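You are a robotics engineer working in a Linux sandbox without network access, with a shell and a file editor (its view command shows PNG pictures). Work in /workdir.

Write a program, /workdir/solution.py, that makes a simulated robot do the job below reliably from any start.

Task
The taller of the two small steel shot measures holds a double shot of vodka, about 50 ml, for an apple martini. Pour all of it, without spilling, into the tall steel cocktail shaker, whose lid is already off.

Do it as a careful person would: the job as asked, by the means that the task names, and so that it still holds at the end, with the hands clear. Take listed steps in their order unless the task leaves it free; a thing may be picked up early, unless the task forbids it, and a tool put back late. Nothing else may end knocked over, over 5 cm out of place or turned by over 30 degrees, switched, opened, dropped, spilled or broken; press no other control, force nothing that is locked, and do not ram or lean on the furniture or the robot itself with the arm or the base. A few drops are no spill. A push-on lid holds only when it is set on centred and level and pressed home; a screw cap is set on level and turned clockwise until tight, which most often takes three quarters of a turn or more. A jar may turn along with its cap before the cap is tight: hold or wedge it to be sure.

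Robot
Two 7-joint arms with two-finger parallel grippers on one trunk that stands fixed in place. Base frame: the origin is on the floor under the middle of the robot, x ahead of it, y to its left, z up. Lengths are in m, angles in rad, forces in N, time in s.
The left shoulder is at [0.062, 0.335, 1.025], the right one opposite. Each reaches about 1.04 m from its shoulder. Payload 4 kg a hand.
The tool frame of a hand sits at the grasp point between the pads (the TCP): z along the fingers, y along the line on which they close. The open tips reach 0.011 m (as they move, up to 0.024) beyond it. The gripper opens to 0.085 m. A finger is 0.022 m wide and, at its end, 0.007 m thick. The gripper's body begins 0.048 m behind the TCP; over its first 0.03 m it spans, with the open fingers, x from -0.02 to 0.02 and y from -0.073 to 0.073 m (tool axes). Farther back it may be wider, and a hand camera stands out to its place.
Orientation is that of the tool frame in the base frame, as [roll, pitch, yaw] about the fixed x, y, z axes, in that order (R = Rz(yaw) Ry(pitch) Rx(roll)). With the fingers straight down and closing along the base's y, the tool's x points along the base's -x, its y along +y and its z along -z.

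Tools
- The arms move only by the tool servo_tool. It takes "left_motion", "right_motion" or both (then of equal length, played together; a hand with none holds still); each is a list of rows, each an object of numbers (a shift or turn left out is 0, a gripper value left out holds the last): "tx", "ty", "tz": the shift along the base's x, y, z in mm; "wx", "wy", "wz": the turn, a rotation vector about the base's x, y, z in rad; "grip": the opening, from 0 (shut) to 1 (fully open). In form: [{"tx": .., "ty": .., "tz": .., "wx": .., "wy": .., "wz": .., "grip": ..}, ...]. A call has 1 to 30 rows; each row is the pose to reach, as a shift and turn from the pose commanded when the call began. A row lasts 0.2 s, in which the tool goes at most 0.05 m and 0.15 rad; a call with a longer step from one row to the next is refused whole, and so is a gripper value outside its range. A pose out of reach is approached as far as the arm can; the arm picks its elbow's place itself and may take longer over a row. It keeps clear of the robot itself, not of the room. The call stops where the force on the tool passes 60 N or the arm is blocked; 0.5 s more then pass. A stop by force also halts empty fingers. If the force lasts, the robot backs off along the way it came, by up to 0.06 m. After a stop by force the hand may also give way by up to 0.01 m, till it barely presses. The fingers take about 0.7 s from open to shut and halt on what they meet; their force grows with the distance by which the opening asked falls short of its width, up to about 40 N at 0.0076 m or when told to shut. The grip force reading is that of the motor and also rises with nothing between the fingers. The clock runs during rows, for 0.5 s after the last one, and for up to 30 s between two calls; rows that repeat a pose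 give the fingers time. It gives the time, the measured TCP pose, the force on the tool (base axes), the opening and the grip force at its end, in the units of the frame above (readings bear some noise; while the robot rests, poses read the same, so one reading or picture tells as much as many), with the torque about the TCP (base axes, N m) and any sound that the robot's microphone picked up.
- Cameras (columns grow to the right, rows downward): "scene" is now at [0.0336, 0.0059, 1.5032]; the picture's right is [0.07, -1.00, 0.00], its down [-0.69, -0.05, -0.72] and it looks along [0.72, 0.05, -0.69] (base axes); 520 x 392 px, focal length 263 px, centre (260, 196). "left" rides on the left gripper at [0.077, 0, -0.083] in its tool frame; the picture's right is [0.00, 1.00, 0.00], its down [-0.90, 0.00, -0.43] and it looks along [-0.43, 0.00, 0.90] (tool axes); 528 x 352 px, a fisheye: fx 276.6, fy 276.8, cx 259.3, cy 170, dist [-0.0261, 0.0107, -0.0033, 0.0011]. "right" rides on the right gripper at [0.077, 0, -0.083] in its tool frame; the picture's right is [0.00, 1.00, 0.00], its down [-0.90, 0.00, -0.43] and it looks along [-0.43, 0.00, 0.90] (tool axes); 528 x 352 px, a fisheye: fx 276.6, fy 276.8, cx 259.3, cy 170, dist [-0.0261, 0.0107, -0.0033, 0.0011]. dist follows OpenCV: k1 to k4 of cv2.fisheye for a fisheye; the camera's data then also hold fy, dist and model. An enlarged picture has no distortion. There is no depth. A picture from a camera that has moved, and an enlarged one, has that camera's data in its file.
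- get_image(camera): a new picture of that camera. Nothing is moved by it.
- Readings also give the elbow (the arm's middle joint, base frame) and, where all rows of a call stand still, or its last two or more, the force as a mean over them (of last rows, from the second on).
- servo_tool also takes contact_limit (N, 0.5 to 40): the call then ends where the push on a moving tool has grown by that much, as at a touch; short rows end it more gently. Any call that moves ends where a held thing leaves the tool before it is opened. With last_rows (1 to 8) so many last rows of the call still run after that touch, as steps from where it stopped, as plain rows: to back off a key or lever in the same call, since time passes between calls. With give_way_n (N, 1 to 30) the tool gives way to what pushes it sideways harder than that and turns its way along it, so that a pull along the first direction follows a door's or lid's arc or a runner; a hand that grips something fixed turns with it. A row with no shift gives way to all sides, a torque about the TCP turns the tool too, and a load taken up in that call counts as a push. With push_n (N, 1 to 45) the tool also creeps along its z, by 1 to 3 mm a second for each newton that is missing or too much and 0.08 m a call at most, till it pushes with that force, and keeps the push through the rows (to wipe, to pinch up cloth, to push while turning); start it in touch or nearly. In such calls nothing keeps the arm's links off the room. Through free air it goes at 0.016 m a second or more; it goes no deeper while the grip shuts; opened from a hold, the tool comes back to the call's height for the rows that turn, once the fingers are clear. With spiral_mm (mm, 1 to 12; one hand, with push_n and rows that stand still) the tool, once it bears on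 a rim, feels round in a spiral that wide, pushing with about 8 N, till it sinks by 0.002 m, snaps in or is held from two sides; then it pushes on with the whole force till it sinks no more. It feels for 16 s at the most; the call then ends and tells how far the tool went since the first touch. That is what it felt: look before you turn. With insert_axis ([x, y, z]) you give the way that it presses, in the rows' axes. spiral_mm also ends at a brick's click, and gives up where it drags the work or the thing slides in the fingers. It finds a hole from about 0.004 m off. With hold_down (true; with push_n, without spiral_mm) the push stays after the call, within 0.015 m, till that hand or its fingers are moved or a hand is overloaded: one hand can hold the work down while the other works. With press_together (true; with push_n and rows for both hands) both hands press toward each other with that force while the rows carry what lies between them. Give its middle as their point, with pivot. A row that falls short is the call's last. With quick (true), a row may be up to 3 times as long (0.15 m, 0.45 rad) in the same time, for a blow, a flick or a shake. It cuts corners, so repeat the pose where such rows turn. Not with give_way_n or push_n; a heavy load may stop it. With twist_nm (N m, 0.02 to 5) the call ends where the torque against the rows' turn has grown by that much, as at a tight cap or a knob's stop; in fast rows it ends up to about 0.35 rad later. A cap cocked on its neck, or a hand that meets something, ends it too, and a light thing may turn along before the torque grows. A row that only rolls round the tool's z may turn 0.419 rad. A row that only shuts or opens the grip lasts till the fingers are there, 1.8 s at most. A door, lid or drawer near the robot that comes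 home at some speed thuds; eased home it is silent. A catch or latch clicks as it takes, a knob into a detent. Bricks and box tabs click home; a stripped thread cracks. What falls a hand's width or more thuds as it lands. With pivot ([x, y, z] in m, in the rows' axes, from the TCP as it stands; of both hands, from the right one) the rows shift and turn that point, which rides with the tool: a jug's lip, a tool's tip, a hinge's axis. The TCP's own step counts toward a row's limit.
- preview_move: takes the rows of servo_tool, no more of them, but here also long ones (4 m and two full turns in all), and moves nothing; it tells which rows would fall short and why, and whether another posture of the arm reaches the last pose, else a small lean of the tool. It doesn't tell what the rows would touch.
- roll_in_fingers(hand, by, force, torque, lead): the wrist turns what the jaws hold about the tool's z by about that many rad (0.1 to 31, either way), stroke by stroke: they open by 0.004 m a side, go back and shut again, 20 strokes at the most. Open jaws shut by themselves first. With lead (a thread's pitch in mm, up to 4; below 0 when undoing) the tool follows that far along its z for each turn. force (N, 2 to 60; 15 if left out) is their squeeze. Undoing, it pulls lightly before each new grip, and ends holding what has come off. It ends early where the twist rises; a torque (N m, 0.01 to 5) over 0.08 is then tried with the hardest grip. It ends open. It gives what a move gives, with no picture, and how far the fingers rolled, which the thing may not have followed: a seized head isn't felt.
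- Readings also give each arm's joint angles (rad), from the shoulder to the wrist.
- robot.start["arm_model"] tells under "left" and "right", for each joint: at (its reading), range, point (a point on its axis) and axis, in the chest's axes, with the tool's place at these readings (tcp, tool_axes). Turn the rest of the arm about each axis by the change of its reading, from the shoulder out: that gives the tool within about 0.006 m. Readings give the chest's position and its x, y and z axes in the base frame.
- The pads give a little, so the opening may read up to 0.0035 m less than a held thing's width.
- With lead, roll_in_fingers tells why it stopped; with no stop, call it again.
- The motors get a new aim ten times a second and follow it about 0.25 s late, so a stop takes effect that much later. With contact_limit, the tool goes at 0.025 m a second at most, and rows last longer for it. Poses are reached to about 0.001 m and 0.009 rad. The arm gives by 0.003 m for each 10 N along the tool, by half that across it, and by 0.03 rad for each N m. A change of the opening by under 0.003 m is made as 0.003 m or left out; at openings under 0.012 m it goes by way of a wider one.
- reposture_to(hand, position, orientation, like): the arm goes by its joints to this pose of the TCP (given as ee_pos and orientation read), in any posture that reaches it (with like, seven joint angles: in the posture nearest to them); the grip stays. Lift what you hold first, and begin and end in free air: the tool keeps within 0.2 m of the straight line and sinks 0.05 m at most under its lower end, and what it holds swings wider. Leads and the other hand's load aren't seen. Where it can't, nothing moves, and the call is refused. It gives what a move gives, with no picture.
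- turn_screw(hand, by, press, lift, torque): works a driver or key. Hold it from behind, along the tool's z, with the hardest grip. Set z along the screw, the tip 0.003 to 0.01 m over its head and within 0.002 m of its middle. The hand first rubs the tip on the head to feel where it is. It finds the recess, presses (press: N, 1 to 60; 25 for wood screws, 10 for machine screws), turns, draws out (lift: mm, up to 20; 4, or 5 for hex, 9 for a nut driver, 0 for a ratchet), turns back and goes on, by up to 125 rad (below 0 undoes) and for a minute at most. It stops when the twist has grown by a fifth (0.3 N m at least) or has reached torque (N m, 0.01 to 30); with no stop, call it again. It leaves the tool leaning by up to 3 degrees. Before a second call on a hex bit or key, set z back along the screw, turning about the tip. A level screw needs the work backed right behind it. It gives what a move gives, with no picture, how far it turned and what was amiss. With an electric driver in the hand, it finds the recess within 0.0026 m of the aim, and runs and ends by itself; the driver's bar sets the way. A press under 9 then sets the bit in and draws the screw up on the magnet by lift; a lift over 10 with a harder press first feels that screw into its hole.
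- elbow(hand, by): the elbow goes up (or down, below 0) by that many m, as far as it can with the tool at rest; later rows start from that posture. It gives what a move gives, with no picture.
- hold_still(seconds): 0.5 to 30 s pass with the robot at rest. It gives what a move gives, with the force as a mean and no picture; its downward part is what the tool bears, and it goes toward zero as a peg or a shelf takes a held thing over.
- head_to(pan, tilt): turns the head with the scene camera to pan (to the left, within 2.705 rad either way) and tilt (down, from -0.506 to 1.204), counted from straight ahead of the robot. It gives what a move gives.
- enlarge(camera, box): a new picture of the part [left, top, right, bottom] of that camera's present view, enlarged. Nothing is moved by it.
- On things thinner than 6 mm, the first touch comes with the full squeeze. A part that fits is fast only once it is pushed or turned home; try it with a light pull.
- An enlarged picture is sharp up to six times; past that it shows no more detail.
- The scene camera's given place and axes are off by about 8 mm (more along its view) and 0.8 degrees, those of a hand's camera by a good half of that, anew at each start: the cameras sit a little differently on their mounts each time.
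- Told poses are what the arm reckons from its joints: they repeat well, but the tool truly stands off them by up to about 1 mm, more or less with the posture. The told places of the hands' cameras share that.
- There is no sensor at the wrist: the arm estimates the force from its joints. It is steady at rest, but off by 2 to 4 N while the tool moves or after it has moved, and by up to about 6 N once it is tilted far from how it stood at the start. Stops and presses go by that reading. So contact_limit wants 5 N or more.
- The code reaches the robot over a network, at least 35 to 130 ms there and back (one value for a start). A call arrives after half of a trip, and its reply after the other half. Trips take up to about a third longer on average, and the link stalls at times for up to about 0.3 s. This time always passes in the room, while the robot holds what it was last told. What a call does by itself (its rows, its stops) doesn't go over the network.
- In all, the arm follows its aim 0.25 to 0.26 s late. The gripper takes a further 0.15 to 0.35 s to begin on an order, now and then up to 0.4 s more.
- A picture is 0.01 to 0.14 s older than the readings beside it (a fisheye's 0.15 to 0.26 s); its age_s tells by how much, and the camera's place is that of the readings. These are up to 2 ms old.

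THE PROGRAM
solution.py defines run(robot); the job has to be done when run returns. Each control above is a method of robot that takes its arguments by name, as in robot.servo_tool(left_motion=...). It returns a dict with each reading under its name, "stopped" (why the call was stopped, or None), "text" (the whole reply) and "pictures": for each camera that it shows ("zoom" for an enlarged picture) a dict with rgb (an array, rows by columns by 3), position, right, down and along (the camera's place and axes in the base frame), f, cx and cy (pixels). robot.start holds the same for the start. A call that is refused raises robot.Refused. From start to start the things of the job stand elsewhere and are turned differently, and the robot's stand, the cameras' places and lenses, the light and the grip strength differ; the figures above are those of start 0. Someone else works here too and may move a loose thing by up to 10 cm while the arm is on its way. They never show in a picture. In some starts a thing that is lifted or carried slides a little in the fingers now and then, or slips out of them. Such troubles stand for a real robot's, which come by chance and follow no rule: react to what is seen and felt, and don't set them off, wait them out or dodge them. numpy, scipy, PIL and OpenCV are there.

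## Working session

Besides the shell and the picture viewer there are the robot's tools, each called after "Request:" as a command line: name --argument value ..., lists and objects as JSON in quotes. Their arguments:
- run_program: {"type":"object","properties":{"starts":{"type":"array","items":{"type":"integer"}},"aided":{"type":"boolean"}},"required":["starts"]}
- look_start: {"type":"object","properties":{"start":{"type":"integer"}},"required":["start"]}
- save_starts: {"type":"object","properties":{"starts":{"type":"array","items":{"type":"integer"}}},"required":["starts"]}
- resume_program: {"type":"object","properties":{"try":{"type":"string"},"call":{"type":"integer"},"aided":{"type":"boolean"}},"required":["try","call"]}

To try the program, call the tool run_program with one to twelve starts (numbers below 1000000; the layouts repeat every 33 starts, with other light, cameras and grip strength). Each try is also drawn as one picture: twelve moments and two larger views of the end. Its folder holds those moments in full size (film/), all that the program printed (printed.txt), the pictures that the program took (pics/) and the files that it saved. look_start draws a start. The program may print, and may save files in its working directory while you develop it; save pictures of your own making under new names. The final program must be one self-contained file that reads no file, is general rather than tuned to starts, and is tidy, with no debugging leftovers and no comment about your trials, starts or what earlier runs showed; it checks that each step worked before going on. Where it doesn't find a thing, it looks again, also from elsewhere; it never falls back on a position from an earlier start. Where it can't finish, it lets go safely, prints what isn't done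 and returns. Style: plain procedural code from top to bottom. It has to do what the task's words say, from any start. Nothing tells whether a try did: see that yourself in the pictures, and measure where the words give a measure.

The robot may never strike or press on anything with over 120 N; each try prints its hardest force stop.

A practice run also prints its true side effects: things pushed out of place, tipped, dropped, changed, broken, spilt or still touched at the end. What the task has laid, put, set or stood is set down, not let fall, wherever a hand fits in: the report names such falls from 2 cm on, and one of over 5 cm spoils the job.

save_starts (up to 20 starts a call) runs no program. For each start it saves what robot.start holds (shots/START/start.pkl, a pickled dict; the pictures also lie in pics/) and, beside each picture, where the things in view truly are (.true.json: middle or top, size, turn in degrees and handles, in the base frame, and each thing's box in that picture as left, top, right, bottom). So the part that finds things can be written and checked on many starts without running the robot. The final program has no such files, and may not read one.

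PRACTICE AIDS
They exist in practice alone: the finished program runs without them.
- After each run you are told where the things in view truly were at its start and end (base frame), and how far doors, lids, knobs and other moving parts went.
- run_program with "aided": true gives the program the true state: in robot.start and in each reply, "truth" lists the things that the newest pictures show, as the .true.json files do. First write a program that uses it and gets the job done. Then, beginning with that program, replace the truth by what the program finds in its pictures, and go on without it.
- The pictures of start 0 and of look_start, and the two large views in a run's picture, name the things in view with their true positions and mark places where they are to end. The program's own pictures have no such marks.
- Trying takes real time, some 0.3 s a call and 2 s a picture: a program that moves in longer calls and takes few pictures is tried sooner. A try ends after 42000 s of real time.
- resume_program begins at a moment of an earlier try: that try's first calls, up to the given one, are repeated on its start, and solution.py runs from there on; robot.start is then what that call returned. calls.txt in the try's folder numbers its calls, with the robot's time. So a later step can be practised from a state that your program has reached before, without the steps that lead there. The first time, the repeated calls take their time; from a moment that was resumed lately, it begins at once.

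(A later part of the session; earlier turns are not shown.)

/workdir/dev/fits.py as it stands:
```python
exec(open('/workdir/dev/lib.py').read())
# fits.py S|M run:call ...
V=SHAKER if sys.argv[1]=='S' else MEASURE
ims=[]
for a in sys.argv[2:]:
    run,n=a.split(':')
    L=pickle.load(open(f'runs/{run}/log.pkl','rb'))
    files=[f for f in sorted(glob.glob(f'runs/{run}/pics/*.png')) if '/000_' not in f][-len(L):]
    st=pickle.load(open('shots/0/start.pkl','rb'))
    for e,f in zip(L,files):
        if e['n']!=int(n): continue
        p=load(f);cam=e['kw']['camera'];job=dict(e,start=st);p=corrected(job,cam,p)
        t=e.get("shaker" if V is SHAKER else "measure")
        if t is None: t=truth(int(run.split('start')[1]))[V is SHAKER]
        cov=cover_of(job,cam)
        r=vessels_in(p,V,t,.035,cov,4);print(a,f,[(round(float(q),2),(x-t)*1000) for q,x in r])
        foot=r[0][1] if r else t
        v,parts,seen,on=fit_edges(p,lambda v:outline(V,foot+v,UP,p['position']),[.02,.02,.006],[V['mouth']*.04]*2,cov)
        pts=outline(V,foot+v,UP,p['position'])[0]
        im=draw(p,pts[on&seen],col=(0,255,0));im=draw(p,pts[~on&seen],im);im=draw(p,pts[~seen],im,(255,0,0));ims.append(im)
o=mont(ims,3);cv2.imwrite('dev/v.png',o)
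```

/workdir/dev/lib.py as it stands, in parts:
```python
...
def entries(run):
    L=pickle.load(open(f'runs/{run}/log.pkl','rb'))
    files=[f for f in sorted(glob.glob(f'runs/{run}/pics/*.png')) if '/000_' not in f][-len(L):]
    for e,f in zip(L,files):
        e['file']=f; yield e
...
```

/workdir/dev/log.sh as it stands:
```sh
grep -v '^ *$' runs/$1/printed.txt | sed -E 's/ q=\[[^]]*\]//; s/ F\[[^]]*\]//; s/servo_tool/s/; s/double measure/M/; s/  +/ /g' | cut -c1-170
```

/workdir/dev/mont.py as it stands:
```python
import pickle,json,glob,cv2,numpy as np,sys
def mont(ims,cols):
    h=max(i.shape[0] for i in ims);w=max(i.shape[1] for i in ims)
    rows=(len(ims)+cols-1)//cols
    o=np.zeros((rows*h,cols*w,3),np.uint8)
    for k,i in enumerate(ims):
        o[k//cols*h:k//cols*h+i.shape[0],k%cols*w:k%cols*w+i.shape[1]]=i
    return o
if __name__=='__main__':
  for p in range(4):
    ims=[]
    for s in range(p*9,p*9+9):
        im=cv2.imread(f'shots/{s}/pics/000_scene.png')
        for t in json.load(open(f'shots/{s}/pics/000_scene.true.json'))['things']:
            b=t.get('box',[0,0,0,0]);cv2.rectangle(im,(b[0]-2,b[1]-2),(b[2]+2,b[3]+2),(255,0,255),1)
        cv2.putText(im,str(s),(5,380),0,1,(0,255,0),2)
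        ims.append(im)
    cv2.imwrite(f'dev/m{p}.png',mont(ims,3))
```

View /workdir/dev/v.png

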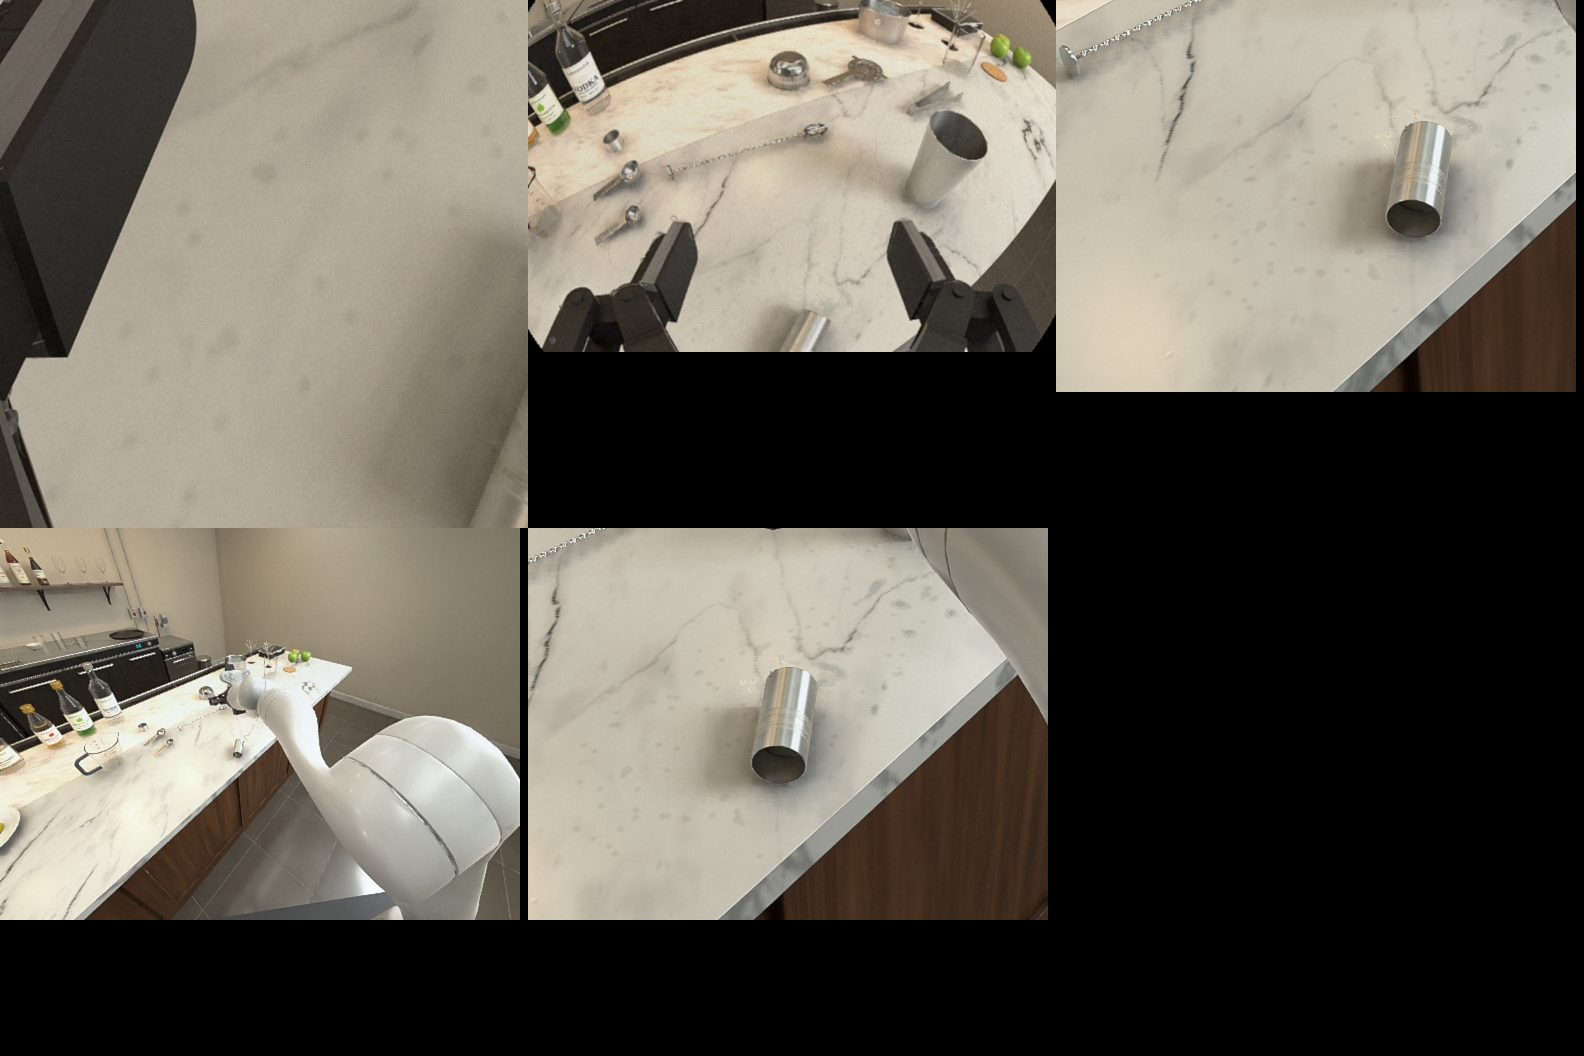

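```bash
cd /workdir && bash dev/log.sh 018_start3 | grep -v vessels_in | tail -26; python3 dev/fits.py S 018_start5:6 018_start5:11; cp dev/v.png dev/v1.png; python3 dev/fits.py M 018_start5:40;  python3 - <<'E'
exec(open('/workdir/dev/lib.py').read())
a=cv2.imread('dev/v1.png');b=cv2.imread('dev/v.png')
ims=[a[:,:520],a[:,520:1040],b[:,:528]]
es=list(entries('018_start3'))
ims+=[cv2.imread(e['file']) for e in es[-3:]]
cv2.imwrite('dev/v.png',mont(ims,3))
E
```

```text
 #39 preview every row is in reach
choose_pour [14. 40.]
 #40 s[9] t=62.1 right [0.7593, -0.0512, 1.1201] open 0.0363 cup [-4. -0. 6.7] tilt 0 
still_held c [-3.8 -0.6 8.7] tilt 0.1
seen_at right shaker [0.8163 0.0369 0.9183] err [ 3.3 2.9 -1.7]
 #43 s[30] t=69.3 right [0.8389, 0.0137, 1.1028] open 0.0363 cup [-4.1 0.1 6.7] tilt 98 
 #44 s[3] t=70.6 right [0.8332, 0.0225, 1.1103] open 0.0363 cup [-4.2 0.6 6.5] tilt 115 
 #45 hold_still[0] t=73.6 right [0.8334, 0.0223, 1.1098] open 0.0363 cup [-3.7 0.4 6.7] tilt 115 
still_held c [-3.8 -0.6 8.7] tilt 114.7
 #47 s[28] t=80.3 right [0.8067, 0.0295, 1.1191] open 0.0363 cup [-4.5 -0.7 5.5] tilt 0 
pour True
still_held c [-3.8 -0.6 8.7] tilt 0.2
 #49 s[1] t=81.2 right [0.8062, 0.0298, 1.1221] open 0.0363 cup [-4.3 -0.3 5.9] tilt 0 
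still_held c [-3.8 -0.6 8.7] tilt 0.3
lift True
 #51 s[9] t=83.9 right [0.565, 0.0742, 1.1208] open 0.0359 cup [-6.5 -0.6 5.1] tilt 1 
still_held c [-3.8 -0.6 8.7] tilt 0.5
 #53 s[7] t=85.8 right [0.5656, 0.0741, 0.9908] open 0.0059 cup [ -8. -16. 66.7] tilt 6 stopped in row 6 (right hand): the held thing left the tool; the commanded pose is
still_held False
put_back None
 MOVED double shot measure [0.611, 0.116, 0.96] [0.612, 0.112, 0.958] at call 54
 #54 s[8] t=88.0 right [0.565, 0.0737, 1.1604] open 0.0000 cup [-168.6 -11.1 126.9] tilt 0 
 #55 s[1] t=89.8 right [0.565, 0.0742, 1.1594] open 0.0851 cup [-167.7 -10.6 126.3] tilt 0 
seen_at right M [0.6137 0.1153 0.9202] err [1.7 3.3 0.2]
Done: the vodka is in the shaker and the measure stands again.
real time 334
018_start5:6 runs/018_start5/pics/008_zoom.png [(0.42, array([-14.1,  18.4,  -1.1])), (0.13, array([ 33.8, -59.9,  -0.3])), (0.1, array([-6.9, 12. , -1.9])), (0.08, array([-52.5,  71.4,  -0.6])), (0.05, array([ -5.8, -89.5,   0.3]))]
018_start5:11 runs/018_start5/pics/013_zoom.png [(0.48, array([-6.3,  7.5, -4.4])), (0.45, array([-9.2, 10.1, -1.9])), (0.17, array([86.1, 37.1, -0.2])), (0.1, array([ -9.3, -86.9,   0.6]))]
018_start5:40 runs/018_start5/pics/047_zoom.png [(0.95, array([-0.3,  0.2,  0.1])), (0.95, array([-0.3,  0.2,  0.1])), (0.24, array([ 34.3, -38.8,   0.3])), (0.2, array([-51.7,  -5. ,   1. ])), (0.18, array([ 14.9, -18. ,   1.4]))]
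```

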